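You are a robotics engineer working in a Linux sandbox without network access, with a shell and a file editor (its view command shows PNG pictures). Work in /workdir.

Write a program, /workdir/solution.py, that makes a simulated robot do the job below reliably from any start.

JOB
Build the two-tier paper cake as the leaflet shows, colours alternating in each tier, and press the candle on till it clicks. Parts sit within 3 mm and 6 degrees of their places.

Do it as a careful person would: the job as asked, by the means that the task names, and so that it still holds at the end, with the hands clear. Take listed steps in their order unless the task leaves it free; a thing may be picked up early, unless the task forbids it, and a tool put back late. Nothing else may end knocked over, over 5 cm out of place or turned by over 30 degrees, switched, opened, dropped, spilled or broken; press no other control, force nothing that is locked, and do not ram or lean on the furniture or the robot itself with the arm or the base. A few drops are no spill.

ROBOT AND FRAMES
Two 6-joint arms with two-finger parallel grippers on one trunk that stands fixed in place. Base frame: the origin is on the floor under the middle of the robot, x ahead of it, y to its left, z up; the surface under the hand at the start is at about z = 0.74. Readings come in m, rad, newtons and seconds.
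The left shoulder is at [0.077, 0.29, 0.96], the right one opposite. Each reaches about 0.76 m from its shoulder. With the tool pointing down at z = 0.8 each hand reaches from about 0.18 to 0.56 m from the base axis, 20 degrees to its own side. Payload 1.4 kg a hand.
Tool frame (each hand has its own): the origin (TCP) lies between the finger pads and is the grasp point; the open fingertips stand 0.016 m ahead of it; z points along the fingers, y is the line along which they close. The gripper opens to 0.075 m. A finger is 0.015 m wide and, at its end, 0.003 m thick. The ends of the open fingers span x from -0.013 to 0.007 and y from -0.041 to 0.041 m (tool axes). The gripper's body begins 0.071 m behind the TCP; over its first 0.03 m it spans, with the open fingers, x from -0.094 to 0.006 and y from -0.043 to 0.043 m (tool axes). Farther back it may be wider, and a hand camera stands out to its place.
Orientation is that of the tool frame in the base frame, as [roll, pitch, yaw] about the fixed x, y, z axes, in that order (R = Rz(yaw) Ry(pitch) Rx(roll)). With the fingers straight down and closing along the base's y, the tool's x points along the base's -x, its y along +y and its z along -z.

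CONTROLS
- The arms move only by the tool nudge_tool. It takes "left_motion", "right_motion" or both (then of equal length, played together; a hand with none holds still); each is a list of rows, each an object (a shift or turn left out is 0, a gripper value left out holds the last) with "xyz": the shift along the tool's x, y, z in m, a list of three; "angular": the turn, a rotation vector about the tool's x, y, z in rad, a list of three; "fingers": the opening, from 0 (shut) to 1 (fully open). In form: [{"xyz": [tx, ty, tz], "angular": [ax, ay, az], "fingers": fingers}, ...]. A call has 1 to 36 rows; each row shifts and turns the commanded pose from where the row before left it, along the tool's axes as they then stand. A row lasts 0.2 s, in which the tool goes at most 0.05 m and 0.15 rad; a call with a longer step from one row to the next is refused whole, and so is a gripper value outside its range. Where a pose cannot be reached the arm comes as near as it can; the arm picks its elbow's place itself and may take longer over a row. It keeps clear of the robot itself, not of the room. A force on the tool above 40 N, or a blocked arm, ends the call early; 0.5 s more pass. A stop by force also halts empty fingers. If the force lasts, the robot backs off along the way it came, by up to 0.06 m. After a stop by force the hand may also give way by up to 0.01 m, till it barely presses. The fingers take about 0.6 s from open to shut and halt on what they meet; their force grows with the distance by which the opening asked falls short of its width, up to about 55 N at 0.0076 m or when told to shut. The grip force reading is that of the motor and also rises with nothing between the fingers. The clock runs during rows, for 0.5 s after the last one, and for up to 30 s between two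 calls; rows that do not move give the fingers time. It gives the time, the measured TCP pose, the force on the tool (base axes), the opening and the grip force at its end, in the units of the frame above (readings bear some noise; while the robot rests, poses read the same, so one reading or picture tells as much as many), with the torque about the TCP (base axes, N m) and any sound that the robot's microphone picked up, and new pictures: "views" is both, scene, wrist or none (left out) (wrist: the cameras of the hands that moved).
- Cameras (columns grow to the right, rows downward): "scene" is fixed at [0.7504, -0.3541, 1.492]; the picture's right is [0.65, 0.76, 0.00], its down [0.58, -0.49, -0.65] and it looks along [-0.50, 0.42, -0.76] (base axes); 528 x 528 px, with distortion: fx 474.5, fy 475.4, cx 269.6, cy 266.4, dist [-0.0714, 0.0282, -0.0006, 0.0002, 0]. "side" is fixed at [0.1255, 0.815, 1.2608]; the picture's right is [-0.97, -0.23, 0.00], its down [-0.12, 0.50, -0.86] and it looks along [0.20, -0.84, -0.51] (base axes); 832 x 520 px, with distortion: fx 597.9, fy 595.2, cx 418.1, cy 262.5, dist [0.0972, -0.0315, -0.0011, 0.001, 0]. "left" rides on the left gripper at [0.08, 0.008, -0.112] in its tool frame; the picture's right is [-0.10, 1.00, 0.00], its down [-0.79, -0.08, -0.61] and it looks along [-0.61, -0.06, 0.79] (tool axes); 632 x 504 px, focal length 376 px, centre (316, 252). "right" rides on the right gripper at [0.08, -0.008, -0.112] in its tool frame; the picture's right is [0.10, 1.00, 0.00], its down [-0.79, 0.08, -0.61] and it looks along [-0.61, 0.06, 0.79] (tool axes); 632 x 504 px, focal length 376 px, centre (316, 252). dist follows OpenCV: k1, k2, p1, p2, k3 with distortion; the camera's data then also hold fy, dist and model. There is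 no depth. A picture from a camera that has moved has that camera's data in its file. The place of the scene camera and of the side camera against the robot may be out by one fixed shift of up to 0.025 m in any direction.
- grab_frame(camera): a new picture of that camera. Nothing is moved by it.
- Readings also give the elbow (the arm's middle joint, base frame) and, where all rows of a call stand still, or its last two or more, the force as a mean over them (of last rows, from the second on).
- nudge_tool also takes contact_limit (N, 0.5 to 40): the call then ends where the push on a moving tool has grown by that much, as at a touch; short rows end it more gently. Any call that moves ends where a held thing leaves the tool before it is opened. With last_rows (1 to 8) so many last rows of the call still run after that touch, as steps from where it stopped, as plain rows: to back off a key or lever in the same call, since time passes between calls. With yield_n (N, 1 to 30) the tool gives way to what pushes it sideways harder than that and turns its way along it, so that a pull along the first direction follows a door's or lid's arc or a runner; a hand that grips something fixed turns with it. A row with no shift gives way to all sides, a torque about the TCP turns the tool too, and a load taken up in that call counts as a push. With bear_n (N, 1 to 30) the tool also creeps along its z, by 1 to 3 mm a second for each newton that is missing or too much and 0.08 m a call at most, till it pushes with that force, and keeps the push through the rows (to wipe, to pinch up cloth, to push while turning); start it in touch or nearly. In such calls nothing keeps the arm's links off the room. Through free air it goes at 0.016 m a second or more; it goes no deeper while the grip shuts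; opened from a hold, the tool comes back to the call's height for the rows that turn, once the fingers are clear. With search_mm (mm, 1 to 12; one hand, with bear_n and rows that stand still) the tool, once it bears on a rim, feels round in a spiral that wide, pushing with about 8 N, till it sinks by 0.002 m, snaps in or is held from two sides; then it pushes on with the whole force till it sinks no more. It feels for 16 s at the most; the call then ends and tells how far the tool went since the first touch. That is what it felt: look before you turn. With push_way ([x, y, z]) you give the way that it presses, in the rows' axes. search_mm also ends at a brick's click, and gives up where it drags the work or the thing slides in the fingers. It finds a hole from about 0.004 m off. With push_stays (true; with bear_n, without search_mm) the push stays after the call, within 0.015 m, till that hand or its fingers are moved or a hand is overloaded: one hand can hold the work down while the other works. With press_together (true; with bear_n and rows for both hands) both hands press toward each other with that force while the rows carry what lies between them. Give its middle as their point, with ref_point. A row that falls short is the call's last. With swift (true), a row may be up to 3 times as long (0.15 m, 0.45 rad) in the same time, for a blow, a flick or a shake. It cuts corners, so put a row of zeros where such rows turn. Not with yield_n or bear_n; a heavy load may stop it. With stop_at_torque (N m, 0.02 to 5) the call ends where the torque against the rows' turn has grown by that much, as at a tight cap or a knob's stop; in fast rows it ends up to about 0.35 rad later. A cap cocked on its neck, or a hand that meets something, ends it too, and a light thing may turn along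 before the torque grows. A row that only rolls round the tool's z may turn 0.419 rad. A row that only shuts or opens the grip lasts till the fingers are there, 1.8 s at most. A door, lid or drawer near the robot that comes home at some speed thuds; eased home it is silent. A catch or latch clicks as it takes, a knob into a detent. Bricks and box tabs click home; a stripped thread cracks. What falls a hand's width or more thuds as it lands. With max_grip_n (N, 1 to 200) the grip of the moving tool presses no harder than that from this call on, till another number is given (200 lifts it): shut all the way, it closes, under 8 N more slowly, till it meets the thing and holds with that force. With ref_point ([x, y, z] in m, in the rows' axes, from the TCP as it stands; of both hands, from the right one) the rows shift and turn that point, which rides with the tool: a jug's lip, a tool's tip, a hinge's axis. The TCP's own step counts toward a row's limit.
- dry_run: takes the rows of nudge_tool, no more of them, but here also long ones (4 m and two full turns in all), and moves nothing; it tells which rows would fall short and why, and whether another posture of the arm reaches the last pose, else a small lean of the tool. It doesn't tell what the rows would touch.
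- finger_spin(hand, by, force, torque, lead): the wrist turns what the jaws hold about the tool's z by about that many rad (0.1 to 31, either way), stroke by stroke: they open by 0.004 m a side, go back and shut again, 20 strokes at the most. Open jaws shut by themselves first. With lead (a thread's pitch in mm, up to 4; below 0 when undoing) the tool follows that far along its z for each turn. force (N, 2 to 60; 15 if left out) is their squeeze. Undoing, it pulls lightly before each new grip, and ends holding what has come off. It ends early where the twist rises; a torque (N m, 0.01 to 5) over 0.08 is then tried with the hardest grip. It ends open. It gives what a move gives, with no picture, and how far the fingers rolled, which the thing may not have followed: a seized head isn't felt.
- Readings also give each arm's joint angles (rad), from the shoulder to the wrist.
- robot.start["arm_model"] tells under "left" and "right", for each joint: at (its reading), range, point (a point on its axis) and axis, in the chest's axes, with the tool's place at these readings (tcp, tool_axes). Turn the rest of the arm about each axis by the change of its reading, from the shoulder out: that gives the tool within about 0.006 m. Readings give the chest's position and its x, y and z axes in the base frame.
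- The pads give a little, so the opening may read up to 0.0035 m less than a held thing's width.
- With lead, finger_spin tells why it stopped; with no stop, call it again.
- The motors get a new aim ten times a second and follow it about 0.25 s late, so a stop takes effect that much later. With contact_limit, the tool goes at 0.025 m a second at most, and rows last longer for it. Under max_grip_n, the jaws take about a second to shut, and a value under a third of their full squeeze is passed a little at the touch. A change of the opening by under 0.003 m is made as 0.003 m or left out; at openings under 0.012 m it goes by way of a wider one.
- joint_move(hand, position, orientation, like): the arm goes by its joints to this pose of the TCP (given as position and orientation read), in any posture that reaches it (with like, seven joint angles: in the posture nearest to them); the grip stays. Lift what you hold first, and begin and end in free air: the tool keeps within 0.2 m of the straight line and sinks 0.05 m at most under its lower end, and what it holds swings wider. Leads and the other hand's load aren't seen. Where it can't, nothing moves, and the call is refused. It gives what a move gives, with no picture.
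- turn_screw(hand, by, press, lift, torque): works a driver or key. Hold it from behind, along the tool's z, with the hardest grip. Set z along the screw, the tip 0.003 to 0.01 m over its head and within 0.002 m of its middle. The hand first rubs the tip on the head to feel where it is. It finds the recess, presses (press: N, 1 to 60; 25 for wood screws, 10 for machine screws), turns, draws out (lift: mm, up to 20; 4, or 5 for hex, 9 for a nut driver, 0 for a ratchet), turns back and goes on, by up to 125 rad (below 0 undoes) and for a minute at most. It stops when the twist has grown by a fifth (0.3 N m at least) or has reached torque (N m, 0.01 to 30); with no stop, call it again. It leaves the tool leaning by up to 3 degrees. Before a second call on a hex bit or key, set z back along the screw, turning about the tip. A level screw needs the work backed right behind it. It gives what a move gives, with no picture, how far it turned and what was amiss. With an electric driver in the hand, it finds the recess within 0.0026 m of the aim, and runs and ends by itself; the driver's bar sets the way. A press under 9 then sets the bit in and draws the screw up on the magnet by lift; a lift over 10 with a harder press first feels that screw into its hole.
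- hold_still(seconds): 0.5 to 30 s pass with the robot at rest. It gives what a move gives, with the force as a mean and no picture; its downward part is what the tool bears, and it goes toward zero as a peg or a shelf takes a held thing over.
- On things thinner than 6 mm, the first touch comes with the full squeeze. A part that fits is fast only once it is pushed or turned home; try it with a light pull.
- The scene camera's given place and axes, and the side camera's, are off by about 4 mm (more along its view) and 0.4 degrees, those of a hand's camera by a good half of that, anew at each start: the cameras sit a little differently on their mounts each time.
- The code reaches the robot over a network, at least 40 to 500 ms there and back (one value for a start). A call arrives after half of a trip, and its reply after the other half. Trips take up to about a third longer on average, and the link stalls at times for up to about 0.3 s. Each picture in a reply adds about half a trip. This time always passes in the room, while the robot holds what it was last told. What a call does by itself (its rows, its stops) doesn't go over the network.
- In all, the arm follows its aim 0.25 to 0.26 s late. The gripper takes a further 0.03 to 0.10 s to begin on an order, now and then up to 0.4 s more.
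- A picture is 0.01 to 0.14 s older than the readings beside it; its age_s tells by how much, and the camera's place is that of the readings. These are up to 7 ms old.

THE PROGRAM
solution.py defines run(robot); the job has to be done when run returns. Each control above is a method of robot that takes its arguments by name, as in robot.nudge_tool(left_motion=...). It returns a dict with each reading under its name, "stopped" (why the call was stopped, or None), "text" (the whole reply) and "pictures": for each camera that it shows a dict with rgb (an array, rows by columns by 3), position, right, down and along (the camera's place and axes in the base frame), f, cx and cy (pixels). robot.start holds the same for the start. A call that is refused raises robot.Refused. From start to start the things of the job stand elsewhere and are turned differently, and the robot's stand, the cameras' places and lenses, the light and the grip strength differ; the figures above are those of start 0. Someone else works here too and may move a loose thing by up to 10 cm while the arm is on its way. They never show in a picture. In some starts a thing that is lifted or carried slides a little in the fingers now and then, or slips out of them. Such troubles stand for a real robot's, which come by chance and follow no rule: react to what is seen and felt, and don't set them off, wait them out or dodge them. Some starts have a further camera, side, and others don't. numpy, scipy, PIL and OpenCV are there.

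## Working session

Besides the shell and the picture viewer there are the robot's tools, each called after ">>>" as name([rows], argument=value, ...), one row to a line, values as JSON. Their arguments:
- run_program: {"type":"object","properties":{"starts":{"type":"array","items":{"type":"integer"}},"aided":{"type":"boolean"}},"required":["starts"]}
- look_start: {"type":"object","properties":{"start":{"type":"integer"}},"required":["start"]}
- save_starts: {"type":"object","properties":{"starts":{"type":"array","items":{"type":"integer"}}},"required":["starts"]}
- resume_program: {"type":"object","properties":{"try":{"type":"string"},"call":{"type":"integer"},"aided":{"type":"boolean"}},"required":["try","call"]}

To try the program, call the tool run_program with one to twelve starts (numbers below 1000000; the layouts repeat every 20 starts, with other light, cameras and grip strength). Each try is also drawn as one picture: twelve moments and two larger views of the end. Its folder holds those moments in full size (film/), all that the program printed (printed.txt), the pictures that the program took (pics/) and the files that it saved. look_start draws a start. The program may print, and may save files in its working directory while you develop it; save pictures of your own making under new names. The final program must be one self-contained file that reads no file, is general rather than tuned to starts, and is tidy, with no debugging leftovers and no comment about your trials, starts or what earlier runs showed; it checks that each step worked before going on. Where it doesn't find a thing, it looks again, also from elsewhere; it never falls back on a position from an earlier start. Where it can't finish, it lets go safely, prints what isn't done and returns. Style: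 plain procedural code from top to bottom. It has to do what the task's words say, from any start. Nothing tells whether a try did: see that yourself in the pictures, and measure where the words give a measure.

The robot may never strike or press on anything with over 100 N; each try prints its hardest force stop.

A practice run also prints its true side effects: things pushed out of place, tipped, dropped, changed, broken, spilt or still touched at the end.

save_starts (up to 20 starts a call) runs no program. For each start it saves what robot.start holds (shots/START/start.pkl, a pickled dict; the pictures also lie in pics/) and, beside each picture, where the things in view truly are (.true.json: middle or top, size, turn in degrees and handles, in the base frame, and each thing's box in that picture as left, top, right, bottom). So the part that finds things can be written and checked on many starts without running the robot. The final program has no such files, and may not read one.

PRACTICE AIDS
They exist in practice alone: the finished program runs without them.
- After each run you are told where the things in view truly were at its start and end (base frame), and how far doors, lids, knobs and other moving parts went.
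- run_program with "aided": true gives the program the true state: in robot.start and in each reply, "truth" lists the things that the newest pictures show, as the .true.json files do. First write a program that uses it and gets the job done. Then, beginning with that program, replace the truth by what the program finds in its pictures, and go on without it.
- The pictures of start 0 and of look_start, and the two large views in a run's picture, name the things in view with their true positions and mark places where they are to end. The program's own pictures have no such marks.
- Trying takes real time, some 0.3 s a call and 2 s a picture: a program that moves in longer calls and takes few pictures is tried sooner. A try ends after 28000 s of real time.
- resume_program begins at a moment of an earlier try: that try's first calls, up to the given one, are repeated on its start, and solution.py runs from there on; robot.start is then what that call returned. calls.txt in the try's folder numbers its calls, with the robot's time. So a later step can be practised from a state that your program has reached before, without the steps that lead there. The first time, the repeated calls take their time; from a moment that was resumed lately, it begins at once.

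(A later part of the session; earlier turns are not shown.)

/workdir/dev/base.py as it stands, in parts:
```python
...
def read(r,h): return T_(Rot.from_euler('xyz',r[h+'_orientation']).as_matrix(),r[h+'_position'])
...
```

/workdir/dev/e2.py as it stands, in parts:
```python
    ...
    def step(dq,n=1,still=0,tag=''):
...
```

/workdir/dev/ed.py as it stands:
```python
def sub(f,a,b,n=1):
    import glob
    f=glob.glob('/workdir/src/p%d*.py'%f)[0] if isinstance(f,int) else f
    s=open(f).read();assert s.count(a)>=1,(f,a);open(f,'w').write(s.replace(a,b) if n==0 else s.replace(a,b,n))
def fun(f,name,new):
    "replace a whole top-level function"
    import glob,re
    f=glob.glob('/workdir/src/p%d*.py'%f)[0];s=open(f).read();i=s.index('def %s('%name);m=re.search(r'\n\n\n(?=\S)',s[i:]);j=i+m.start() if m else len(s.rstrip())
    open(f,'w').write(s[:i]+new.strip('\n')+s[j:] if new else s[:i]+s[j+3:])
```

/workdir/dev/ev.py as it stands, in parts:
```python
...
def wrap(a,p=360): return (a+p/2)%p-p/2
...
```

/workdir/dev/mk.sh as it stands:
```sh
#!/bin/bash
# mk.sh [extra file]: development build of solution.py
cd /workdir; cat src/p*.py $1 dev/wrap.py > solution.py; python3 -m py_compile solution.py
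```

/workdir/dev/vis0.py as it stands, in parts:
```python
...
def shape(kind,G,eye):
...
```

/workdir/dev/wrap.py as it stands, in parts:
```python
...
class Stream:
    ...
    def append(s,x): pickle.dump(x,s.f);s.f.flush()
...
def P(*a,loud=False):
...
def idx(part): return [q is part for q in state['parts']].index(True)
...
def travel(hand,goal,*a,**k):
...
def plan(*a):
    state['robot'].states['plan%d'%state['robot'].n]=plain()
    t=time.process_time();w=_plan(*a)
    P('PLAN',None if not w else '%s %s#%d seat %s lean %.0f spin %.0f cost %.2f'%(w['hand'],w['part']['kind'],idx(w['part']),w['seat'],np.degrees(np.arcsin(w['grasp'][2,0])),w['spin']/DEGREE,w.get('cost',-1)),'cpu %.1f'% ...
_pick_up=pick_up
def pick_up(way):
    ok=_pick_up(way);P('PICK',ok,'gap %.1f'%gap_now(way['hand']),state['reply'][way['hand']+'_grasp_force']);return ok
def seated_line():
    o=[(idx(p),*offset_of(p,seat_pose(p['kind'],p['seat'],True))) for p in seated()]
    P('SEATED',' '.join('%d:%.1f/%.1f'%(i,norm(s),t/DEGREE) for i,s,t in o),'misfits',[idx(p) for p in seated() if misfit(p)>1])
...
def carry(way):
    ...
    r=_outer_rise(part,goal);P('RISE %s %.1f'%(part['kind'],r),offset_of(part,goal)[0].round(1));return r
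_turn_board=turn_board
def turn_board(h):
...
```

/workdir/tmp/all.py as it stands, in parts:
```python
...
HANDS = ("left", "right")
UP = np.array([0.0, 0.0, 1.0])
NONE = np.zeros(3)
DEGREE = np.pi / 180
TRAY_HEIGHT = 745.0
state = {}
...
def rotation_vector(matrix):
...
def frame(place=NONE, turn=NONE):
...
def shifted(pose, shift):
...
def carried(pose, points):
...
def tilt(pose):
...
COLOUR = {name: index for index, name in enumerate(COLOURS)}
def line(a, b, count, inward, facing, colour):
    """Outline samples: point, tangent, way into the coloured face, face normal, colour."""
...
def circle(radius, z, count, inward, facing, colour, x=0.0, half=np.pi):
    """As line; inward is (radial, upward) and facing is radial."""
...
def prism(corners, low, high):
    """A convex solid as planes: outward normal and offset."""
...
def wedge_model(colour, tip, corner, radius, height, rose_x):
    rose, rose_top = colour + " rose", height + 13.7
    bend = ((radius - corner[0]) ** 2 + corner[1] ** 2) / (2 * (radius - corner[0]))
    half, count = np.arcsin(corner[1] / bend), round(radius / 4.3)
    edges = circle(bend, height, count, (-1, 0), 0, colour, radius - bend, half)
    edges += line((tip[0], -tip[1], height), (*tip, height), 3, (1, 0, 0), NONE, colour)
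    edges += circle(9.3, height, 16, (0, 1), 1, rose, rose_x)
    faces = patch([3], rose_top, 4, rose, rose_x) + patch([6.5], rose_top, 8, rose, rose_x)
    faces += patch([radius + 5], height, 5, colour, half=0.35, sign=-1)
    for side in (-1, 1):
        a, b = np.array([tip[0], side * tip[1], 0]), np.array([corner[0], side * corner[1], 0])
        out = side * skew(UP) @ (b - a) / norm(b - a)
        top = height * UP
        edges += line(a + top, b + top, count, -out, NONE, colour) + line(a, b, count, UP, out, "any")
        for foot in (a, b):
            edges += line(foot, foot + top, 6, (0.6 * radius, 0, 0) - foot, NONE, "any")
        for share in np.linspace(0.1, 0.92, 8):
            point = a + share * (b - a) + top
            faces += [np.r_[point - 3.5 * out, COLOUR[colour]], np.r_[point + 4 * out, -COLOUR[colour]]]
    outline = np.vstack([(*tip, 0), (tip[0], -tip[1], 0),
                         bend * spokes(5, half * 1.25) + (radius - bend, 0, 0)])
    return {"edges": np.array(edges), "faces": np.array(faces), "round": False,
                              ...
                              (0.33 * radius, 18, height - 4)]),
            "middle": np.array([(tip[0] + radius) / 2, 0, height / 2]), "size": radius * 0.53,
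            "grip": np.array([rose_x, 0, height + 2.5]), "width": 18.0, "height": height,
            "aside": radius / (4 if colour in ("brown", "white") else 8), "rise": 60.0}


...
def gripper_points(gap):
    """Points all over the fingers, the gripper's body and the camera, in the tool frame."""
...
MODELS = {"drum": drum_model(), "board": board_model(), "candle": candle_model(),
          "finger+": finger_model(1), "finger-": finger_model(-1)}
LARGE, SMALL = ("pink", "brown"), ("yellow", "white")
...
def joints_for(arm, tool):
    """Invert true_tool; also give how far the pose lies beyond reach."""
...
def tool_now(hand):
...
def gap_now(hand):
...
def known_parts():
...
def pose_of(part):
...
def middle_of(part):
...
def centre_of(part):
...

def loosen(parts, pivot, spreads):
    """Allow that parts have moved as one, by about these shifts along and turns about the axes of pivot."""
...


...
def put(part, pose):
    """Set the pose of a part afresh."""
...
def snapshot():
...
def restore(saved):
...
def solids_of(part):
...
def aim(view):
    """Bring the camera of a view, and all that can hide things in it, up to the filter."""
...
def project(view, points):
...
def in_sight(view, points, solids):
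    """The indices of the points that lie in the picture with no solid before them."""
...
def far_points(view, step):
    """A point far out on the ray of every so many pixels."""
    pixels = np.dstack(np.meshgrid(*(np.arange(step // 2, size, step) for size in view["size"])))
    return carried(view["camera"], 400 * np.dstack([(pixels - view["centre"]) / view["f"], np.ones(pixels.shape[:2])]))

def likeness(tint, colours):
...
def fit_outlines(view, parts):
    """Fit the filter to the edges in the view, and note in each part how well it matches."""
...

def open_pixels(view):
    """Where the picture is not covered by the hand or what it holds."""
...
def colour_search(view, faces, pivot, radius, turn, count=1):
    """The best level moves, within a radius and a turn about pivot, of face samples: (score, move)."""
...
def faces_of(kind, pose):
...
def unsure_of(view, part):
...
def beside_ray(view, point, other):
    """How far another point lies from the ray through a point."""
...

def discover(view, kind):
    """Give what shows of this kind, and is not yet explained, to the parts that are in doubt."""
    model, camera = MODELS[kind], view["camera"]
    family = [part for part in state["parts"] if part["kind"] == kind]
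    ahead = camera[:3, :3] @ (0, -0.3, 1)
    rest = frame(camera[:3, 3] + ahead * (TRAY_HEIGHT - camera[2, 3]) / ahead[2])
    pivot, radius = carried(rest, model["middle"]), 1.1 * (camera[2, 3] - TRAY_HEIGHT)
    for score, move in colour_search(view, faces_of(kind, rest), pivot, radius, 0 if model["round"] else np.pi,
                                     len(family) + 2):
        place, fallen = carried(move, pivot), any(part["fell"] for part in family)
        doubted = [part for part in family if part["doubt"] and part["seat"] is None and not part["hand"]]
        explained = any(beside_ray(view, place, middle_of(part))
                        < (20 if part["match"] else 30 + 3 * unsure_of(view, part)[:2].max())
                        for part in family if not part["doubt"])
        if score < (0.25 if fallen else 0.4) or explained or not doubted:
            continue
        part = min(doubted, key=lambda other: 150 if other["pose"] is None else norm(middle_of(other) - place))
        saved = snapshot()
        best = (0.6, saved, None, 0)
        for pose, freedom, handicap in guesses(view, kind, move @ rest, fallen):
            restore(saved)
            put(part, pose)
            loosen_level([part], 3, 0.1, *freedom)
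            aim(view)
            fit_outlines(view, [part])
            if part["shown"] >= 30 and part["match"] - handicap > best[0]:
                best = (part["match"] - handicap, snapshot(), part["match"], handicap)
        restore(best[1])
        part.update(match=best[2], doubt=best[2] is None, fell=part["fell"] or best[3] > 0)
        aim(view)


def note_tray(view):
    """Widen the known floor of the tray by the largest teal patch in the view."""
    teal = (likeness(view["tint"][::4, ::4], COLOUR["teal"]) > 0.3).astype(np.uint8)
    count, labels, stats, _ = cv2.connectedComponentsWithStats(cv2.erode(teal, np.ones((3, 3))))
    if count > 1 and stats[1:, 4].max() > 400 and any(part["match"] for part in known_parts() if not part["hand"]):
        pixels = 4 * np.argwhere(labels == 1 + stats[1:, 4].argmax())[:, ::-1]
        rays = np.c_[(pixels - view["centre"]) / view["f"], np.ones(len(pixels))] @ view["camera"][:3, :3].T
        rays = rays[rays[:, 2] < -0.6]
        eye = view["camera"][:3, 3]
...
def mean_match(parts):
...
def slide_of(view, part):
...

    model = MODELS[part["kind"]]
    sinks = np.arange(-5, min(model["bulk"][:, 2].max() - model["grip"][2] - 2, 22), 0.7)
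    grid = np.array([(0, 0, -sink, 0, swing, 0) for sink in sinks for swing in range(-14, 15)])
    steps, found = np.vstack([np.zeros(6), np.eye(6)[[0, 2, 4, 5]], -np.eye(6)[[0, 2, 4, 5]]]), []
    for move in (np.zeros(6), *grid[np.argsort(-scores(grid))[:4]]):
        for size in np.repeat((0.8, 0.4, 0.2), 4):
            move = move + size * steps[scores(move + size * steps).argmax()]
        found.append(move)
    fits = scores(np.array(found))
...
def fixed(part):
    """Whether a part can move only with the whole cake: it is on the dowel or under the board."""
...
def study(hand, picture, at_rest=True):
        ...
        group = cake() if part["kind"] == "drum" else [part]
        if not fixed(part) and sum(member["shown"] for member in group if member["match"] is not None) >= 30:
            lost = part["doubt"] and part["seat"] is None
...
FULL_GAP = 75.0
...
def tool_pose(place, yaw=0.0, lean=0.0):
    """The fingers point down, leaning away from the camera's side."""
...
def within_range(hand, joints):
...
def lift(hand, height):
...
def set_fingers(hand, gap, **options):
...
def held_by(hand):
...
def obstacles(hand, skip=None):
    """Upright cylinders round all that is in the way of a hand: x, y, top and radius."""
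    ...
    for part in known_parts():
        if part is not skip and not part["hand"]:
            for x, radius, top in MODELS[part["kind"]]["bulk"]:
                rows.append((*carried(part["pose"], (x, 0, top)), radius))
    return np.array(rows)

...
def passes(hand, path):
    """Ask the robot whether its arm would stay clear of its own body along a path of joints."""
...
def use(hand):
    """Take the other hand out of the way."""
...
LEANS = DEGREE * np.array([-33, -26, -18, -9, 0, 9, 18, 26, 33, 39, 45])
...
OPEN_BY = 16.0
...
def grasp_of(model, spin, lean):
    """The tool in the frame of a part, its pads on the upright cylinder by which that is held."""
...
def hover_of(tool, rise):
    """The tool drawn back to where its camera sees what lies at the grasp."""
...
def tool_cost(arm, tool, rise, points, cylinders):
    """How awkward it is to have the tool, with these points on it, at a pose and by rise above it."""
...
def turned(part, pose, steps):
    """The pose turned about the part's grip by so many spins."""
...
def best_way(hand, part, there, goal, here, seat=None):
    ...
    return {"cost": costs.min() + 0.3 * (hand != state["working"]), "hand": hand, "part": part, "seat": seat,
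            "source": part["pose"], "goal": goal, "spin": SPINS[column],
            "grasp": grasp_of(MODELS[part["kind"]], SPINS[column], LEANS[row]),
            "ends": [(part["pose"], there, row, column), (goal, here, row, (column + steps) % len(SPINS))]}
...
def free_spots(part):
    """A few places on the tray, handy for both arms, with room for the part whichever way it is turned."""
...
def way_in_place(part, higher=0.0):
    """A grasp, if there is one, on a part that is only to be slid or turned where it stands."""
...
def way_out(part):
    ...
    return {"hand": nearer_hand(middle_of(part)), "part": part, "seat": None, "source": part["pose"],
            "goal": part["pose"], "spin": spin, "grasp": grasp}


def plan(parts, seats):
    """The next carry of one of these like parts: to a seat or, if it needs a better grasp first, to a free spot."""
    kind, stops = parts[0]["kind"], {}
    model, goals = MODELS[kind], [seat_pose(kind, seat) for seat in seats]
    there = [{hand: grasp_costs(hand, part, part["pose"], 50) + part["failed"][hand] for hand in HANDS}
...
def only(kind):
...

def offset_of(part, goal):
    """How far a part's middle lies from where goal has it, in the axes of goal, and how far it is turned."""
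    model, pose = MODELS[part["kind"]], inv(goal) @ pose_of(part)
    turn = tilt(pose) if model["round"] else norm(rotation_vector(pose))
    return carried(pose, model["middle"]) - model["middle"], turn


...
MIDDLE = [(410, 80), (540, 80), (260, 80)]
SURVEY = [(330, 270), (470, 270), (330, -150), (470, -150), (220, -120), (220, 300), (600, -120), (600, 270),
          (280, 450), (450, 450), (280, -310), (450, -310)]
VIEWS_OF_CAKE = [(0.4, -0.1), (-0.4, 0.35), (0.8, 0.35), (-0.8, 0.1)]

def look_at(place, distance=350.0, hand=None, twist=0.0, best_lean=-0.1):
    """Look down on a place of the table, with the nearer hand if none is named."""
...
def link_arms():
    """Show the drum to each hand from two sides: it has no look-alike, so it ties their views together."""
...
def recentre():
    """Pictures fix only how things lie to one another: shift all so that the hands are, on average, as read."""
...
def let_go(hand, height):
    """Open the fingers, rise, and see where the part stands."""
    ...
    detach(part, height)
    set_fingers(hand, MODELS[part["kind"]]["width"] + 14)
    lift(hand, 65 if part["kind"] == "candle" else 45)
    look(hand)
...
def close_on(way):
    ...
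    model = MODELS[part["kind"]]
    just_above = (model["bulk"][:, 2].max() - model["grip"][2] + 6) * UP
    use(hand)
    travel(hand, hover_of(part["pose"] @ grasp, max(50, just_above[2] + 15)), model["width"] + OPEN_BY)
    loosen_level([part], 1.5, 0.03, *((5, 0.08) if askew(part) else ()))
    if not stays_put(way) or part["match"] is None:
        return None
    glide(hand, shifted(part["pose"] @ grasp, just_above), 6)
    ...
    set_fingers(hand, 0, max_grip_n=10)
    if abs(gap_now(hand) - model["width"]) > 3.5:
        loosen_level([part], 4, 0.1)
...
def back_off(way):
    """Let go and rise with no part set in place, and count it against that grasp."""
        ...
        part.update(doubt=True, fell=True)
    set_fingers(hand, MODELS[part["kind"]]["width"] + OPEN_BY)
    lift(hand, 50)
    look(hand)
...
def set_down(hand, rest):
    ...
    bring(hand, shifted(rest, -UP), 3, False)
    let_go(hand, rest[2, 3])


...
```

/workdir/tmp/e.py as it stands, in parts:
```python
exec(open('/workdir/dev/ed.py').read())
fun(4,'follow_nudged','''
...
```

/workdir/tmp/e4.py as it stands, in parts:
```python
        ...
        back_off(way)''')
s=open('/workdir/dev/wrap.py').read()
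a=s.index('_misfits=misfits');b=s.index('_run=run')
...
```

View /workdir/tmp/m.png

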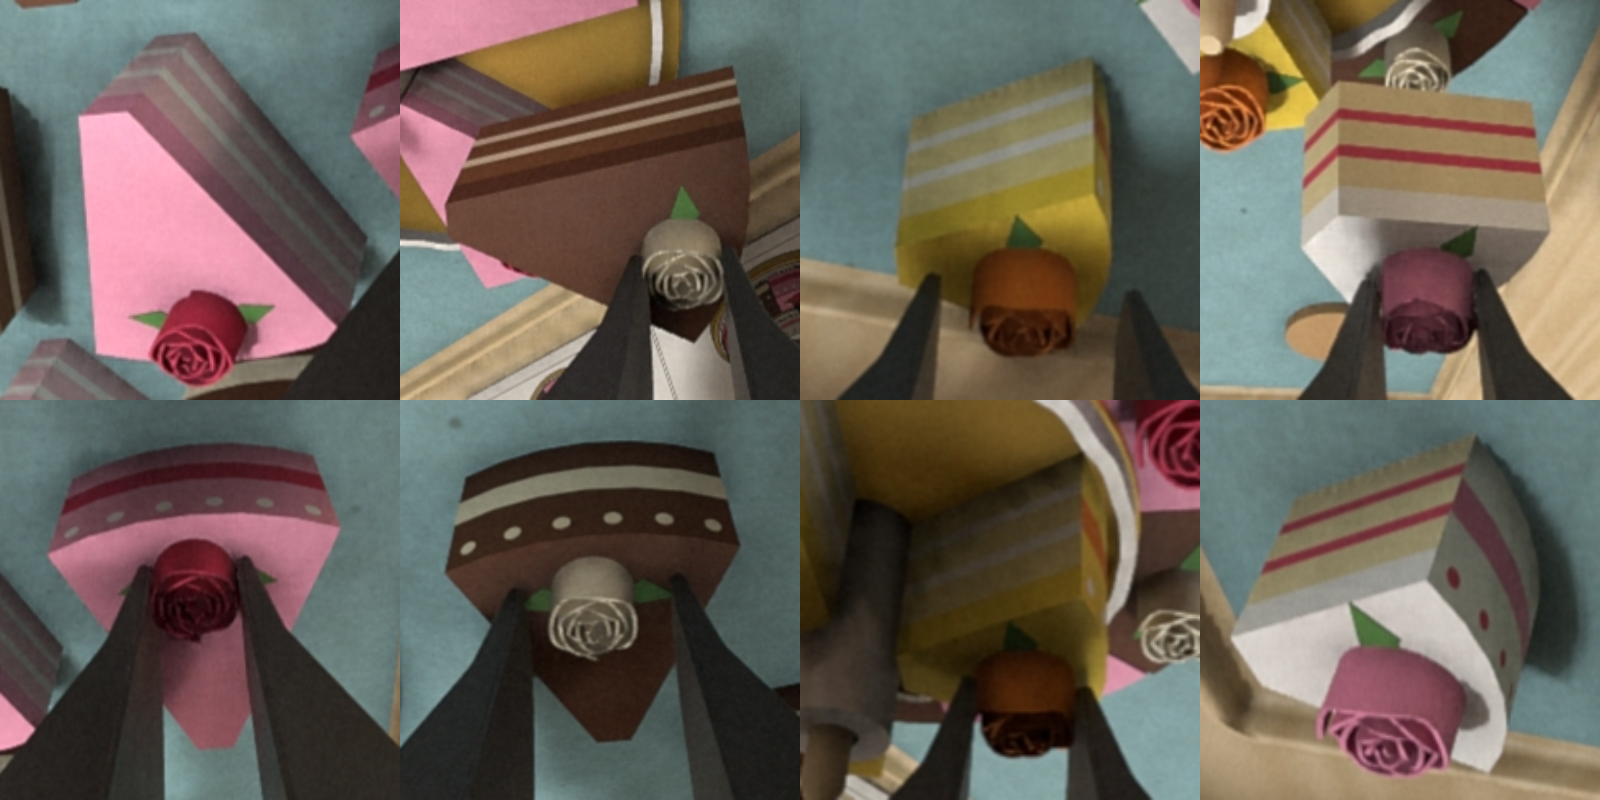

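```bash
cd /workdir && rm -rf tmp/src_v9 && cp -r src tmp/src_v9 && cat > tmp/e1.py <<'E'
exec(open('/workdir/dev/ed.py').read())
# models
sub(2,'''    edges += circle(9.3, height, 16, (0, 1), 1, rose, rose_x)
''','''    edges += circle(9.3, height, 16, (0, 1), 1, rose, rose_x)
    edges += [np.r_[edge[:2], 0, edge[3:9], -UP, COLOUR["any"]] for edge in edges[:count]]
''')
sub(2,'''        edges += line(a + top, b + top, count, -out, NONE, colour) + line(a, b, count, UP, out, "any")
''','''        edges += line(a + top, b + top, count, -out, NONE, colour) + line(a, b, count, UP, out, "any")
        edges += line(a, b, count, -out, -UP, "any")
''')
sub(2,'''"width": 18.0, "height": height,
''','''"width": 18.0, "height": height, "corner": corner,
''')
# vision
sub(4,'''    return carried(view["camera"], 400 * np.dstack(''','''    return carried(view["camera"], 600 * np.dstack(''')
fun(4,'open_pixels','''
def bare_pixels(view, solids):
    """For every fourth pixel, whether none of the solids covers it."""
    points = far_points(view, 4)
    mask = np.zeros(points.shape[:2], np.float32)
    mask.flat[in_sight(view, points.reshape(-1, 3), solids)] = 1
    return mask


def open_pixels(view):
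    """Where the picture is not covered by the hand or what it holds."""
    if "open" not in view:
        view["open"] = cv2.resize(bare_pixels(view, view["near"]), tuple(view["size"]), interpolation=cv2.INTER_NEAREST)
    return view["open"]
''')
fun(4,'guesses','''
def look_alikes(view, kind, pose):
    """The poses in plain sight that show the same colours as this one: a small wedge is nearly equilateral."""
    model, solids = MODELS[kind], view["near"] + view["far"]
    pivot, faces = frame(model["middle"] + (4, 0, 0)), model["faces"][model["faces"][:, 3] > 0, :3]
    poses = [pose @ pivot @ frame(NONE, turn * UP) @ inv(pivot) for turn in ((0, -2.1, 2.1) if kind in SMALL else (0,))]
    return [pose for pose in poses if len(in_sight(view, carried(pose, faces), solids)) > 0.7 * len(faces)]


def place_best(views, part, poses, spreads):
    """Put a lost part at the pose that fits the views best, if any fits well."""
    saved = snapshot()
    best = (0.6, saved, None)
    for pose in poses:
        put(part, pose)
        loosen([part], centre_of(part), spreads)
        fits = []
        for view in 2 * views if len(views) > 1 else views:
            aim(view)
            fit_outlines(view, [part])
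            fits.append(dict(part))
        fits = fits[-len(views):]
        if sum(fit["shown"] for fit in fits) >= 30 * len(views) and mean_match(fits) > best[0]:
            best = (mean_match(fits), snapshot(), mean_match(fits))
        restore(saved)
    restore(best[1])
    part.update(match=best[2], doubt=best[2] is None)
    aim(views[-1])
''')
fun(4,'discover','''
def discover(view, kind):
    """Give what stands on the tray of this kind, and is not yet explained, to the parts that are in doubt."""
    model, camera = MODELS[kind], view["camera"]
    family = [part for part in state["parts"] if part["kind"] == kind]
    ahead = camera[:3, :3] @ (0, -0.3, 1)
    rest = frame(camera[:3, 3] + ahead * (TRAY_HEIGHT - camera[2, 3]) / ahead[2])
    pivot, radius = carried(rest, model["middle"]), 1.1 * (camera[2, 3] - TRAY_HEIGHT)
    for score, move in colour_search(view, faces_of(kind, rest), pivot, radius, 0 if model["round"] else np.pi,
                                     len(family) + 2):
        place = carried(move, pivot)
        doubted = [part for part in family if part["doubt"] and part["seat"] is None and not part["hand"]]
        explained = any(beside_ray(view, place, middle_of(part))
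                        < (20 if part["match"] else 30 + 3 * unsure_of(view, part)[:2].max())
                        for part in family if not part["doubt"])
        if score > 0.4 and doubted and not explained:
            part = min(doubted, key=lambda other: 150 if other["pose"] is None else norm(middle_of(other) - place))
            spreads = (3, 3, 6, 0.08, 0.08, 0) if "stub" in model else (3, 3, 0, 0, 0, 0.1)
            place_best([view], part, look_alikes(view, kind, move @ rest), spreads)


def note_strange(view, kind):
    """Mark the pixels that may show a lost part of this kind as 1, and those of the bare tray as -1."""
    colours, tint = MODELS[kind]["faces"][:, 3].astype(int), view["tint"][2::4, 2::4]
    own = likeness(tint, np.bincount(colours[colours > 0]).argmax()) > 0.3
    teal = likeness(tint, COLOUR["teal"]) > 0.1
    kin = [solid for part in known_parts() if part["kind"] == kind and not part["doubt"] for solid in solids_of(part)]
    floor = [(np.eye(4), prism(state["tray"], TRAY_HEIGHT - 1, TRAY_HEIGHT))]
    near, far, kin, off_tray = (cv2.erode(bare_pixels(view, solids), np.ones((3, 3)))
                                for solids in (view["near"], view["far"], kin, floor))
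    view["strange"] = near * (np.maximum(far * (1 - off_tray) * ~teal, kin * own) - teal)


def strangeness(views, points, blur):
    """The mean of those marks, over the views, at a table of points."""
    return np.mean([cv2.remap(cv2.GaussianBlur(view["strange"], (0, 0), blur),
                              (project(view, points) / 4 - 0.5).astype(np.float32), None, cv2.INTER_LINEAR)
                    for view in views], 0)


def strangest(views, kind, places):
    """How strange the most suspect of the places looks, and that place."""
    for view in views:
        note_strange(view, kind)
    scores = strangeness(views, places[None], MODELS[kind]["size"] / 10)[0]
    return scores.max(), places[scores.argmax()]


def attitudes(views, kind, place):
    """Poses near a place, turned any way, in which a part fills the strange pixels of all views: the best first."""
    model = MODELS[kind]
    points = np.vstack([model["edges"][::3, :3], model["faces"][model["faces"][:, 3] > 0, :3]]) - model["middle"]
    poses = np.array([frame(place, turn) for turn in Rotation.random(150, 0).as_matrix()])
    steps = np.vstack([np.zeros(6), np.eye(6), -np.eye(6)]) * np.repeat((1, 0.04), 3)
    for size in np.repeat((6, 3, 1.5), 6):
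        trials = (poses[:, None] @ [frame(*step.reshape(2, 3)) for step in size * steps]).reshape(-1, 4, 4)
        spots = 0.9 * points @ trials[:, :3, :3].transpose(0, 2, 1) + trials[:, None, :3, 3]
        scores = strangeness(views, spots, size / 3).mean(1) - np.maximum(TRAY_HEIGHT - spots[..., 2].min(1), 0) / 40
        best = scores.reshape(len(poses), -1).argmax(1) + len(steps) * np.arange(len(poses))
        poses = trials[best]
    found = []
    for pose in poses[np.argsort(-scores[best])] @ frame(-model["middle"]):
        if all(turn_between(kind, pose, other) > 0.35 for other in found):
            found.append(pose)
    return found[:24]
''')
sub(4,'''def loosen(parts, pivot''','''def turn_between(kind, a, b):
    return tilt(inv(a) @ b) if MODELS[kind]["round"] else norm(rotation_vector(inv(a) @ b))


def lies(part):
    return tilt(pose_of(part)) > 0.5


def loosen(parts, pivot''')
sub(4,'''        if not fixed(part) and sum(member''','''        if fixed(part):
            part["doubt"] = False
        elif sum(member''')
# motion
sub(5,'''        if part is not skip and not part["hand"]:
            for x, radius, top in MODELS[part["kind"]]["bulk"]:
                rows.append((*carried(part["pose"], (x, 0, top)), radius))
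''','''        model = MODELS[part["kind"]]
        if part is skip or part["hand"]:
            continue
        if lies(part):
            rows.append((*(middle_of(part) + model["size"] * UP), max(model["size"], 40)))
        else:
            rows += [(*carried(part["pose"], (x, 0, top)), radius) for x, radius, top in model["bulk"]]
''')
# plan
sub(6,'''"source": part["pose"], "goal": goal, "spin": SPINS[column],
''','''"source": part["pose"], "goal": goal, "spin": SPINS[column], "width": MODELS[part["kind"]]["width"],
''')
fun(6,'allowed','''
def reaches(hand, tool):
    """Ask the robot whether the tool may come down to a pose that lies near it."""
    if tool[0, 3] > 330:
        return True
    use(hand)
    poses = [shifted(start, (110 * (start[0, 3] < 330), 0, 60)) for start in (tool_now(hand), tool)]
    poses += [shifted(tool, shift) for shift in ((-4, 0, 70), (-6, 0, 35), (-6, 0, -4))]
    return passes(hand, [within_range(hand, joints_for(state[hand], pose)[0]) for pose in poses])


def allowed(way):
    """Whether the robot reaches both ends of a carry. If not, that grasp is struck out."""
    for pose, costs, row, column in way["ends"]:
        if not reaches(way["hand"], pose @ way["grasp"]):
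            costs[max(row - 1, 0):row + 2, (column + np.arange(-1, 2)) % len(SPINS)] += 0.3
            costs[row, column] = np.inf
            return False
    return True
''')
sub(6,'''"goal": part["pose"], "spin": spin, "grasp": grasp}
''','''"goal": part["pose"], "spin": spin, "grasp": grasp, "width": MODELS[part["kind"]]["width"]}


def holds_of(part):
    """Ways to grip a part that lies: from the side by its rose or shaft, or across the two corners of a wedge."""
    model = MODELS[part["kind"]]
    grip = {"grip": np.maximum(model["grip"], 28 * UP)}
    holds = [(grasp_of(grip, spin, lean), spin, model["width"])
             for spin in SPINS for lean in DEGREE * np.arange(-30, 91, 10)]
    if "corner" in model:
        x, half = model["corner"]
        holds += [(tool_pose((x, 0, model["height"] / 2), spin, lean) @ frame(-8 * UP), spin, 2 * half)
                  for spin in (0, np.pi) for lean in SPINS]
    return [{"hand": hand, "part": part, "seat": None, "source": part["pose"], "grasp": grasp, "spin": spin,
             "width": width} for hand in HANDS for grasp, spin, width in holds]


def cost_at(way, pose):
    points = gripper_points(min(way["width"] + OPEN_BY, FULL_GAP))
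    return tool_cost(state[way["hand"]], pose @ way["grasp"], 50, points, obstacles(way["hand"], way["part"]))


def way_upright(part):
    """A carry that sets a lying part on a free spot, tipped as far as can be toward standing."""
    model, picks, ways = MODELS[part["kind"]], [], []
    for way in holds_of(part):
        if (part["pose"] @ way["grasp"])[2, 2] < -0.6:
            leans = [lean for lean in LEANS[[0, 2, 4, 6, 8, 10]]]
            turns = sorted((tool_pose(NONE, 0, lean) @ inv(way["grasp"]) for lean in leans), key=tilt)
            cost = cost_at(way, part["pose"]) + part["failed"][way["hand"]][round(way["spin"] / SPINS[1])]
            picks += [{**way, "goal": turn, "cost": cost + 8 * max(tilt(turn) - 0.3, 0)} for turn in turns[:2]]
    spots = free_spots(part)
    for way in sorted(picks, key=lambda pick: pick["cost"])[:12]:
        points = carried(way["goal"], np.vstack([model["edges"][:, :3], model["grip"] + 11 * UP]))
        foot = frame(-np.r_[carried(way["goal"], model["middle"])[:2], points[:, 2].min()])
        goals = [frame(spot, spin * UP) @ foot @ way["goal"] for spot in spots for spin in SPINS[::2]]
        ways += [{**way, "goal": goal, "cost": way["cost"] + cost_at(way, goal)} for goal in goals]
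    for way in sorted(ways, key=lambda other: other["cost"])[:40]:
        if way["cost"] < np.inf and all(reaches(way["hand"], way[end] @ way["grasp"]) for end in ("source", "goal")):
            return way
    return None
''')
sub(6,'''    kind, stops = parts[0]["kind"], {}
''','''    if any(lies(part) for part in parts):
        return way_upright(next(part for part in parts if lies(part)))
    kind, stops = parts[0]["kind"], {}
''')
# job
fun(7,'offset_of','''
def offset_of(part, goal):
    """How far a part's middle lies from where goal has it, in the axes of goal, and how far it is turned."""
    shift = carried(inv(goal), middle_of(part)) - MODELS[part["kind"]]["middle"]
    return shift, turn_between(part["kind"], goal, pose_of(part))
''')
fun(7,'search','''
def grid(xs, ys, zs):
    return np.array(np.meshgrid(xs, ys, zs)).reshape(3, -1).T


def look_round(part, place):
    """See a suspect place from several sides, and try whether the lost part lies there in any attitude."""
    views = []
    for twist, lean in VIEWS_OF_FALLEN:
        view = look_at(place, 250, twist=twist, best_lean=lean)
        if not part["doubt"]:
            return
        views += [view] * (view is not None)
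    if len(views) > 1:
        span = np.arange(-60, 61, 6)
        place = strangest(views, part["kind"], place + grid(span, span, np.arange(0, 90, 6)))[1]
        place_best(views, part, attitudes(views, part["kind"], place), (3, 3, 3, 0.1, 0.1, 0.1))
        part["fell"] |= not part["doubt"]


def search(parts):
    """Look from one place after another until all of these parts are found, or one that has fallen."""
    last_seen = [middle_of(part) for part in parts if part["doubt"] and part["pose"] is not None]
    for distance, twist in ((350, 0), (270, 0.5), (300, -0.5)):
        spots = grid(np.arange(170, 720, 8), np.arange(-400, 560, 8), TRAY_HEIGHT + 20)
        for place in last_seen + MIDDLE[:1] + SURVEY + MIDDLE:
            lost = [part for part in parts if part["doubt"]]
            if not lost or any(part["fell"] and not part["doubt"] for part in parts):
                return
            view = look_at(place, distance, twist=twist)
            if view and lost[0]["doubt"] and (last_seen or twist) and lost[0]["kind"] != "drum":
                score, spot = strangest([view], lost[0]["kind"], spots)
                if score > 0.6:
                    look_round(lost[0], spot)
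                    spots = spots[norm(spots - spot, axis=1) > 40]
''')
sub(7,'''VIEWS_OF_CAKE = ''','''VIEWS_OF_FALLEN = [(0.9, 0.5), (0, -0.4), (-0.9, 0.5), (0, 0.1)]
VIEWS_OF_CAKE = ''')
sub(7,'''    set_fingers(hand, MODELS[part["kind"]]["width"] + 14)
''','''    set_fingers(hand, gap_now(hand) + 14)
''')
sub(7,'''    just_above = (model["bulk"][:, 2].max() - model["grip"][2] + 6) * UP
    use(hand)
    travel(hand, hover_of(part["pose"] @ grasp, max(50, just_above[2] + 15)), model["width"] + OPEN_BY)
''','''    just_above = (model["bulk"][:, 2].max() - model["grip"][2] + 6) * UP
    if lies(part):
        just_above = -35 * (part["pose"] @ grasp)[:3, 2]
    use(hand)
    travel(hand, hover_of(part["pose"] @ grasp, max(50, just_above[2] + 15)), way["width"] + OPEN_BY)
''')
sub(7,'''    if abs(gap_now(hand) - model["width"]) > 3.5:''','''    if abs(gap_now(hand) - way["width"]) > 3.5:''')
sub(7,'''    set_fingers(hand, MODELS[part["kind"]]["width"] + OPEN_BY)
    lift(hand, 50)''','''    set_fingers(hand, way["width"] + OPEN_BY)
    lift(hand, 50)''')
sub(7,'''    let_go(hand, rest[2, 3])
''','''    let_go(hand, TRAY_HEIGHT + MODELS[held_by(hand)["kind"]].get("stub", 0))
''')
sub('/workdir/dev/wrap.py',"_turn_board=turn_board","""_look_round=look_round
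def look_round(part,place):
    t=time.process_time();P('ROUND',idx(part),place);_look_round(part,place)
    P('FOUND' if not part['doubt'] else 'NOTFOUND',part['match'],*([] if part['doubt'] else [middle_of(part).round(0),'tilt %.0f'%(tilt(part['pose'])/DEGREE),'down',-part['pose'][2,:3]]),'cpu %.1f'%(time.process_time()-t))
_turn_board=turn_board""")
sub('/workdir/dev/wrap.py',"w.get('cost',-1)),","w.get('cost',-1)),'' if not w or not lies(w['part']) else 'UPRIGHT width %.0f tool %.0f -> %.0f part %.0f -> %.0f at %s'%(w['width'],180-tilt(w['source']@w['grasp'])/DEGREE,180-tilt(w['goal']@w['grasp'])/DEGREE,tilt(w['source'])/DEGREE,tilt(w['goal'])/DEGREE,w['goal'][:3,3].round(0)),")
E
python3 tmp/e1.py
cat > dev/x_toss.py <<'E'


# dev only: tip a held part over and drop it, to practise the recovery
TOSS={}
TOSS_KINDS=['pink','brown','yellow','white','candle']
def rng_():
    if 'rng' not in TOSS: TOSS['rng']=np.random.default_rng(int(state['robot'].start['pictures']['left']['rgb'].sum()))
    return TOSS['rng']
def toss(way):
    hand,part,rng=way['hand'],way['part'],rng_();arm=state[hand];model=MODELS[part['kind']]
    pts=np.vstack([gripper_points(40),carried(part['pose'],model['edges'][:,:3])]);cyl=obstacles(hand)
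    want=rng.choice([75,95,125])
    for i in range(6000):
        p=np.r_[rng.uniform(280,620),rng.uniform(-280,440),rng.uniform(790,830+i/40)]
        if cv2.pointPolygonTest(state['tray'],tuple(p[:2]),True)<25 or norm((p-middle_of(only('drum')))[:2])<120: continue
        tool=tool_pose(p,rng.uniform(-3.1,3.1),rng.uniform(-1.9,1.9))
        if abs(tilt(tool@part['pose'])/DEGREE-want)>12+i/200 or tool_cost(arm,tool,30,pts,cyl)==np.inf or not reaches(hand,tool): continue
        break
    else: return P('NO TOSS',loud=True)
    travel(hand,tool)
    P('TOSS',part['kind'],idx(part),middle_of(part).round(0),'tilt %.0f'%(tilt(pose_of(part))/DEGREE))
    set_fingers(hand,50)
    back_off(way)
def build():
    link_arms();recentre();search(state['parts']);state['phase']=0
    kinds=list(rng_().permutation(TOSS_KINDS))[:3]
    for kind in kinds:
        parts=[p for p in state['parts'] if p['kind']==kind and not p['doubt']]
        part=parts[rng_().integers(len(parts))];way=way_in_place(part)
        try:
            if way is None or not pick_up(way): continue
            toss(way)
        except RuntimeError: back_off(way)
        for i in range(5):
            search([part])
            if part['doubt']: break
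            if not lies(part): break
            way=plan([part],[0])
            if way is None: break
            carry(way)
        P('RESULT',kind,'doubt' if part['doubt'] else 'tilt %.0f'%(tilt(part['pose'])/DEGREE),'carries',i,loud=True)
    for p in state['parts'][1:]: p['seat']=None
    return 'test'
E
sed -i "s/^def seated_line():/def seated_line():\n    if not seated(): return/" dev/wrap.py
bash dev/mk.sh dev/x_toss.py && echo ok
```

```text
ok
```

>>> run_program(starts=[330,331,332,333], aided=true)

```text
start 330: the program ran to its end; ended at 1079 s after 393 calls; force stops 0; side effects: none; picture: runs/039_start330/film.png
truly, at the start (base frame, m): gold cake drum middle [0.385, 0.097, 0.804], turned -90.0 degrees; large pink cake wedge middle [0.265, 0.265, 0.772], turned 0.0 degrees; large brown cake wedge middle [0.269, 0.345, 0.772], turned 180.0 degrees; large pink cake wedge middle [0.364, 0.345, 0.772], turned 0.0 degrees; large brown cake wedge middle [0.266, 0.425, 0.772], turned 0.0 degrees; large pink cake wedge middle [0.367, 0.425, 0.772], turned 180.0 degrees; large brown cake wedge middle [0.367, 0.265, 0.772], turned 180.0 degrees; large pink cake wedge middle [0.461, 0.264, 0.772], turned 0.0 degrees; large brown cake wedge middle [0.465, 0.344, 0.772], turned 180.0 degrees; small tier board middle [0.432, -0.203, 0.778], turned -90.0 degrees; small yellow cake wedge middle [0.261, -0.075, 0.768], turned 9.0 degrees; small white cake wedge middle [0.261, -0.155, 0.768], turned -7.0 degrees; small yellow cake wedge middle [0.331, -0.075, 0.768], turned -11.0 degrees; small white cake wedge middle [0.261, -0.235, 0.768], turned 6.0 degrees; small yellow cake wedge middle [0.331, -0.236, 0.768], turned 12.0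 degrees; small white cake wedge middle [0.331, -0.155, 0.768], turned -4.0 degrees
truly, at the end (base frame, m): gold cake drum middle [0.311, 0.032, 0.804], turned -85.0 degrees; large pink cake wedge middle [0.265, 0.265, 0.772], turned 0.0 degrees; large brown cake wedge middle [0.269, 0.345, 0.772], turned 180.0 degrees; large pink cake wedge middle [0.364, 0.345, 0.772], turned 0.0 degrees; large brown cake wedge middle [0.266, 0.425, 0.772], turned 0.0 degrees; large pink cake wedge middle [0.399, 0.262, 0.803], turned -29.0 degrees; large brown cake wedge middle [0.367, 0.265, 0.772], turned 180.0 degrees; large pink cake wedge middle [0.461, 0.264, 0.772], turned 0.0 degrees; large brown cake wedge middle [0.463, 0.345, 0.772], turned 179.0 degrees; small tier board middle [0.431, -0.204, 0.778], turned -90.0 degrees; small yellow cake wedge middle [0.298, -0.202, 0.768], turned 65.0 degrees; small white cake wedge middle [0.255, -0.152, 0.768], turned -10.0 degrees; small yellow cake wedge middle [0.341, -0.083, 0.768], turned 0.0 degrees; small white cake wedge middle [0.26, -0.235, 0.768], turned 6.0 degrees; small yellow cake wedge middle [0.33, -0.236, 0.768], turned 12.0 degrees; small white cake wedge middle [0.335, -0.154, 0.768], turned -5.0 degrees
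  53  113.4 NO TOSS
  53  113.4 RESULT brown tilt 179 carries 0
  80  171.7 RESULT yellow tilt 0 carries 0
 391 1072.5 RESULT pink doubt carries 0
Not done, as test. Not on the cake: pink, pink, pink, pink, brown, brown, brown, brown, board, yellow, yellow, yellow, white, white, white, candle.
calls 393 cpu 218 MB 223

start 331: the program ran to its end; ended at 1748 s after 646 calls; force stops 1, the hardest at 40 N; side effects: none; picture: runs/039_start331/film.png
truly, at the start (base frame, m): gold cake drum middle [0.326, 0.06, 0.804], turned -88.0 degrees; large pink cake wedge middle [0.2, 0.223, 0.772], turned 2.0 degrees; large brown cake wedge middle [0.2, 0.303, 0.772], turned -178.0 degrees; large pink cake wedge middle [0.294, 0.307, 0.772], turned 2.0 degrees; large brown cake wedge middle [0.193, 0.383, 0.772], turned 2.0 degrees; large pink cake wedge middle [0.294, 0.387, 0.772], turned -178.0 degrees; large brown cake wedge middle [0.301, 0.227, 0.772], turned -178.0 degrees; large pink cake wedge middle [0.395, 0.231, 0.772], turned 2.0 degrees; large brown cake wedge middle [0.395, 0.311, 0.772], turned -178.0 degrees; small tier board middle [0.387, -0.238, 0.778], turned -88.0 degrees; small yellow cake wedge middle [0.211, -0.118, 0.768], turned 11.0 degrees; small white cake wedge middle [0.214, -0.197, 0.768], turned -5.0 degrees; small yellow cake wedge middle [0.281, -0.114, 0.768], turned -9.0 degrees; small white cake wedge middle [0.217, -0.277, 0.768], turned 8.0 degrees; small yellow cake wedge middle [0.287, -0.275, 0.768], turned 14.0 degrees; small white cake wedge middle [0.284, -0.194, 0.768], turned -2.0 degrees
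truly, at the end (base frame, m): gold cake drum middle [0.326, 0.06, 0.804], turned -88.0 degrees; large pink cake wedge middle [0.2, 0.223, 0.772], turned 2.0 degrees; large brown cake wedge middle [0.2, 0.303, 0.772], turned -178.0 degrees; large pink cake wedge middle [0.295, 0.308, 0.772], turned 2.0 degrees; large brown cake wedge middle [0.193, 0.383, 0.772], turned 2.0 degrees; large pink cake wedge middle [0.294, 0.387, 0.772], turned -178.0 degrees; large brown cake wedge middle [0.3, 0.225, 0.772], turned -175.0 degrees; large pink cake wedge middle [0.396, 0.231, 0.772], turned 2.0 degrees; large brown cake wedge middle [0.395, 0.311, 0.772], turned -178.0 degrees; small tier board middle [0.387, -0.238, 0.778], turned -88.0 degrees; small yellow cake wedge middle [0.211, -0.118, 0.768], turned 11.0 degrees; small white cake wedge middle [0.287, 0.265, 0.785], turned 92.0 degrees; small yellow cake wedge middle [0.281, -0.114, 0.768], turned -9.0 degrees; small white cake wedge middle [0.217, -0.277, 0.768], turned 8.0 degrees; small yellow cake wedge middle [0.287, -0.275, 0.768], turned 14.0 degrees; small white cake wedge middle [0.284, -0.194, 0.768], turned -2.0 degrees
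 616 1668.1 RESULT white doubt carries 0
art)))
  File "solution.py", line 1465, in way_upright
    cost = cost_at(way, part["pose"]) + part["failed"][way["hand"]][round(way["spin"] / SPINS[1])]
                                        ~~~~~~~~~~~~~~~~~~~~~~~~~~~^^^^^^^^^^^^^^^^^^^^^^^^^^^^^^^
TypeError: 'float' object is not subscriptable

calls 646 cpu 345 MB 220

start 332: the program ran to its end; ended at 395 s after 148 calls; force stops 0; side effects: none; picture: runs/039_start332/film.png
truly, at the start (base frame, m): gold cake drum middle [0.447, 0.093, 0.804], turned -90.0 degrees; large pink cake wedge middle [0.327, 0.261, 0.772], turned 0.0 degrees; large brown cake wedge middle [0.33, 0.341, 0.772], turned -180.0 degrees; large pink cake wedge middle [0.425, 0.341, 0.772], turned 0.0 degrees; large brown cake wedge middle [0.326, 0.421, 0.772], turned 0.0 degrees; large pink cake wedge middle [0.428, 0.421, 0.772], turned -180.0 degrees; large brown cake wedge middle [0.428, 0.261, 0.772], turned -180.0 degrees; large pink cake wedge middle [0.523, 0.261, 0.772], turned 0.0 degrees; large brown cake wedge middle [0.526, 0.341, 0.772], turned -180.0 degrees; small tier board middle [0.519, -0.245, 0.777], turned -32.0 degrees; small yellow cake wedge middle [0.325, -0.08, 0.768], turned 9.0 degrees; small white cake wedge middle [0.325, -0.159, 0.768], turned -7.0 degrees; small yellow cake wedge middle [0.395, -0.078, 0.768], turned -11.0 degrees; small white cake wedge middle [0.326, -0.24, 0.768], turned 6.0 degrees; small yellow cake wedge middle [0.396, -0.24, 0.768], turned 12.0 degrees; small white cake wedge middle [0.395, -0.159, 0.768], turned -4.0 degrees
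truly, at the end (base frame, m): gold cake drum middle [0.447, 0.093, 0.804], turned -90.0 degrees; large pink cake wedge middle [0.327, 0.261, 0.772], turned 0.0 degrees; large brown cake wedge middle [0.33, 0.341, 0.772], turned -180.0 degrees; large pink cake wedge middle [0.425, 0.341, 0.772], turned 0.0 degrees; large brown cake wedge middle [0.326, 0.421, 0.772], turned 0.0 degrees; large pink cake wedge middle [0.428, 0.421, 0.772], turned -180.0 degrees; large brown cake wedge middle [0.571, -0.027, 0.782], turned -160.0 degrees; large pink cake wedge middle [0.523, 0.261, 0.772], turned 0.0 degrees; large brown cake wedge middle [0.526, 0.341, 0.772], turned -180.0 degrees; small tier board middle [0.519, -0.245, 0.777], turned -32.0 degrees; small yellow cake wedge middle [0.473, -0.178, 0.775], turned 179.0 degrees; small white cake wedge middle [0.325, -0.159, 0.768], turned -7.0 degrees; small yellow cake wedge middle [0.395, -0.078, 0.768], turned -11.0 degrees; small white cake wedge middle [0.346, 0.306, 0.798], turned 88.0 degrees; small yellow cake wedge middle [0.396, -0.24, 0.768], turned 12.0 degrees; small white cake wedge middle [0.395, -0.159, 0.768], turned -4.0 degrees
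  75  198.0 RESULT white tilt 0 carries 0
  99  256.4 RESULT yellow tilt 0 carries 0
 146  386.7 RESULT brown tilt 0 carries 0
Not done, as test. Not on the cake: pink, pink, pink, pink, brown, brown, brown, brown, board, yellow, yellow, yellow, white, white, white, candle.
calls 148 cpu 56 MB 228

start 333: the program ran to its end; ended at 2635 s after 908 calls; force stops 0; side effects: none; picture: runs/039_start333/film.png
truly, at the start (base frame, m): gold cake drum middle [0.55, 0.11, 0.804], turned -90.0 degrees; large pink cake wedge middle [0.43, 0.278, 0.772], turned 0.0 degrees; large brown cake wedge middle [0.434, 0.358, 0.772], turned -180.0 degrees; large pink cake wedge middle [0.528, 0.358, 0.772], turned 0.0 degrees; large brown cake wedge middle [0.43, 0.438, 0.772], turned 0.0 degrees; large pink cake wedge middle [0.532, 0.438, 0.772], turned -180.0 degrees; large brown cake wedge middle [0.532, 0.278, 0.772], turned -180.0 degrees; large pink cake wedge middle [0.626, 0.278, 0.772], turned 0.0 degrees; large brown cake wedge middle [0.63, 0.358, 0.772], turned 180.0 degrees; small tier board middle [0.622, -0.194, 0.778], turned 171.0 degrees; small yellow cake wedge middle [0.427, -0.062, 0.768], turned 9.0 degrees; small white cake wedge middle [0.427, -0.142, 0.768], turned -7.0 degrees; small yellow cake wedge middle [0.497, -0.061, 0.768], turned -11.0 degrees; small white cake wedge middle [0.427, -0.222, 0.768], turned 6.0 degrees; small yellow cake wedge middle [0.495, -0.178, 0.768], turned -148.0 degrees; small white cake wedge middle [0.657, -0.073, 0.768], turned 1.0 degrees
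truly, at the end (base frame, m): gold cake drum middle [0.486, 0.061, 0.804], turned -90.0 degrees; large pink cake wedge middle [0.43, 0.278, 0.772], turned 0.0 degrees; large brown cake wedge middle [0.556, 0.315, 0.792], turned 176.0 degrees; large pink cake wedge middle [0.529, 0.362, 0.772], turned 5.0 degrees; large brown cake wedge middle [0.43, 0.438, 0.772], turned 0.0 degrees; large pink cake wedge middle [0.532, 0.438, 0.772], turned -180.0 degrees; large brown cake wedge middle [0.531, 0.272, 0.772], turned 177.0 degrees; large pink cake wedge middle [0.626, 0.278, 0.772], turned 0.0 degrees; large brown cake wedge middle [0.63, 0.358, 0.772], turned 180.0 degrees; small tier board middle [0.622, -0.194, 0.778], turned 171.0 degrees; small yellow cake wedge middle [0.427, -0.062, 0.768], turned 9.0 degrees; small white cake wedge middle [0.427, -0.142, 0.768], turned -7.0 degrees; small yellow cake wedge middle [0.497, -0.061, 0.768], turned -11.0 degrees; small white cake wedge middle [0.587, -0.26, 0.765], turned 128.0 degrees; small yellow cake wedge middle [0.495, -0.178, 0.768], turned -148.0 degrees; small white cake wedge middle [0.657, -0.073, 0.768], turned 1.0 degrees
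 533 1449.7 RESULT white doubt carries 0
 783 2235.1 RESULT brown doubt carries 0
art)))
  File "solution.py", line 1465, in way_upright
    cost = cost_at(way, part["pose"]) + part["failed"][way["hand"]][round(way["spin"] / SPINS[1])]
                                        ~~~~~~~~~~~~~~~~~~~~~~~~~~~^^^^^^^^^^^^^^^^^^^^^^^^^^^^^^^
TypeError: 'float' object is not subscriptable

calls 908 cpu 560 MB 242
```

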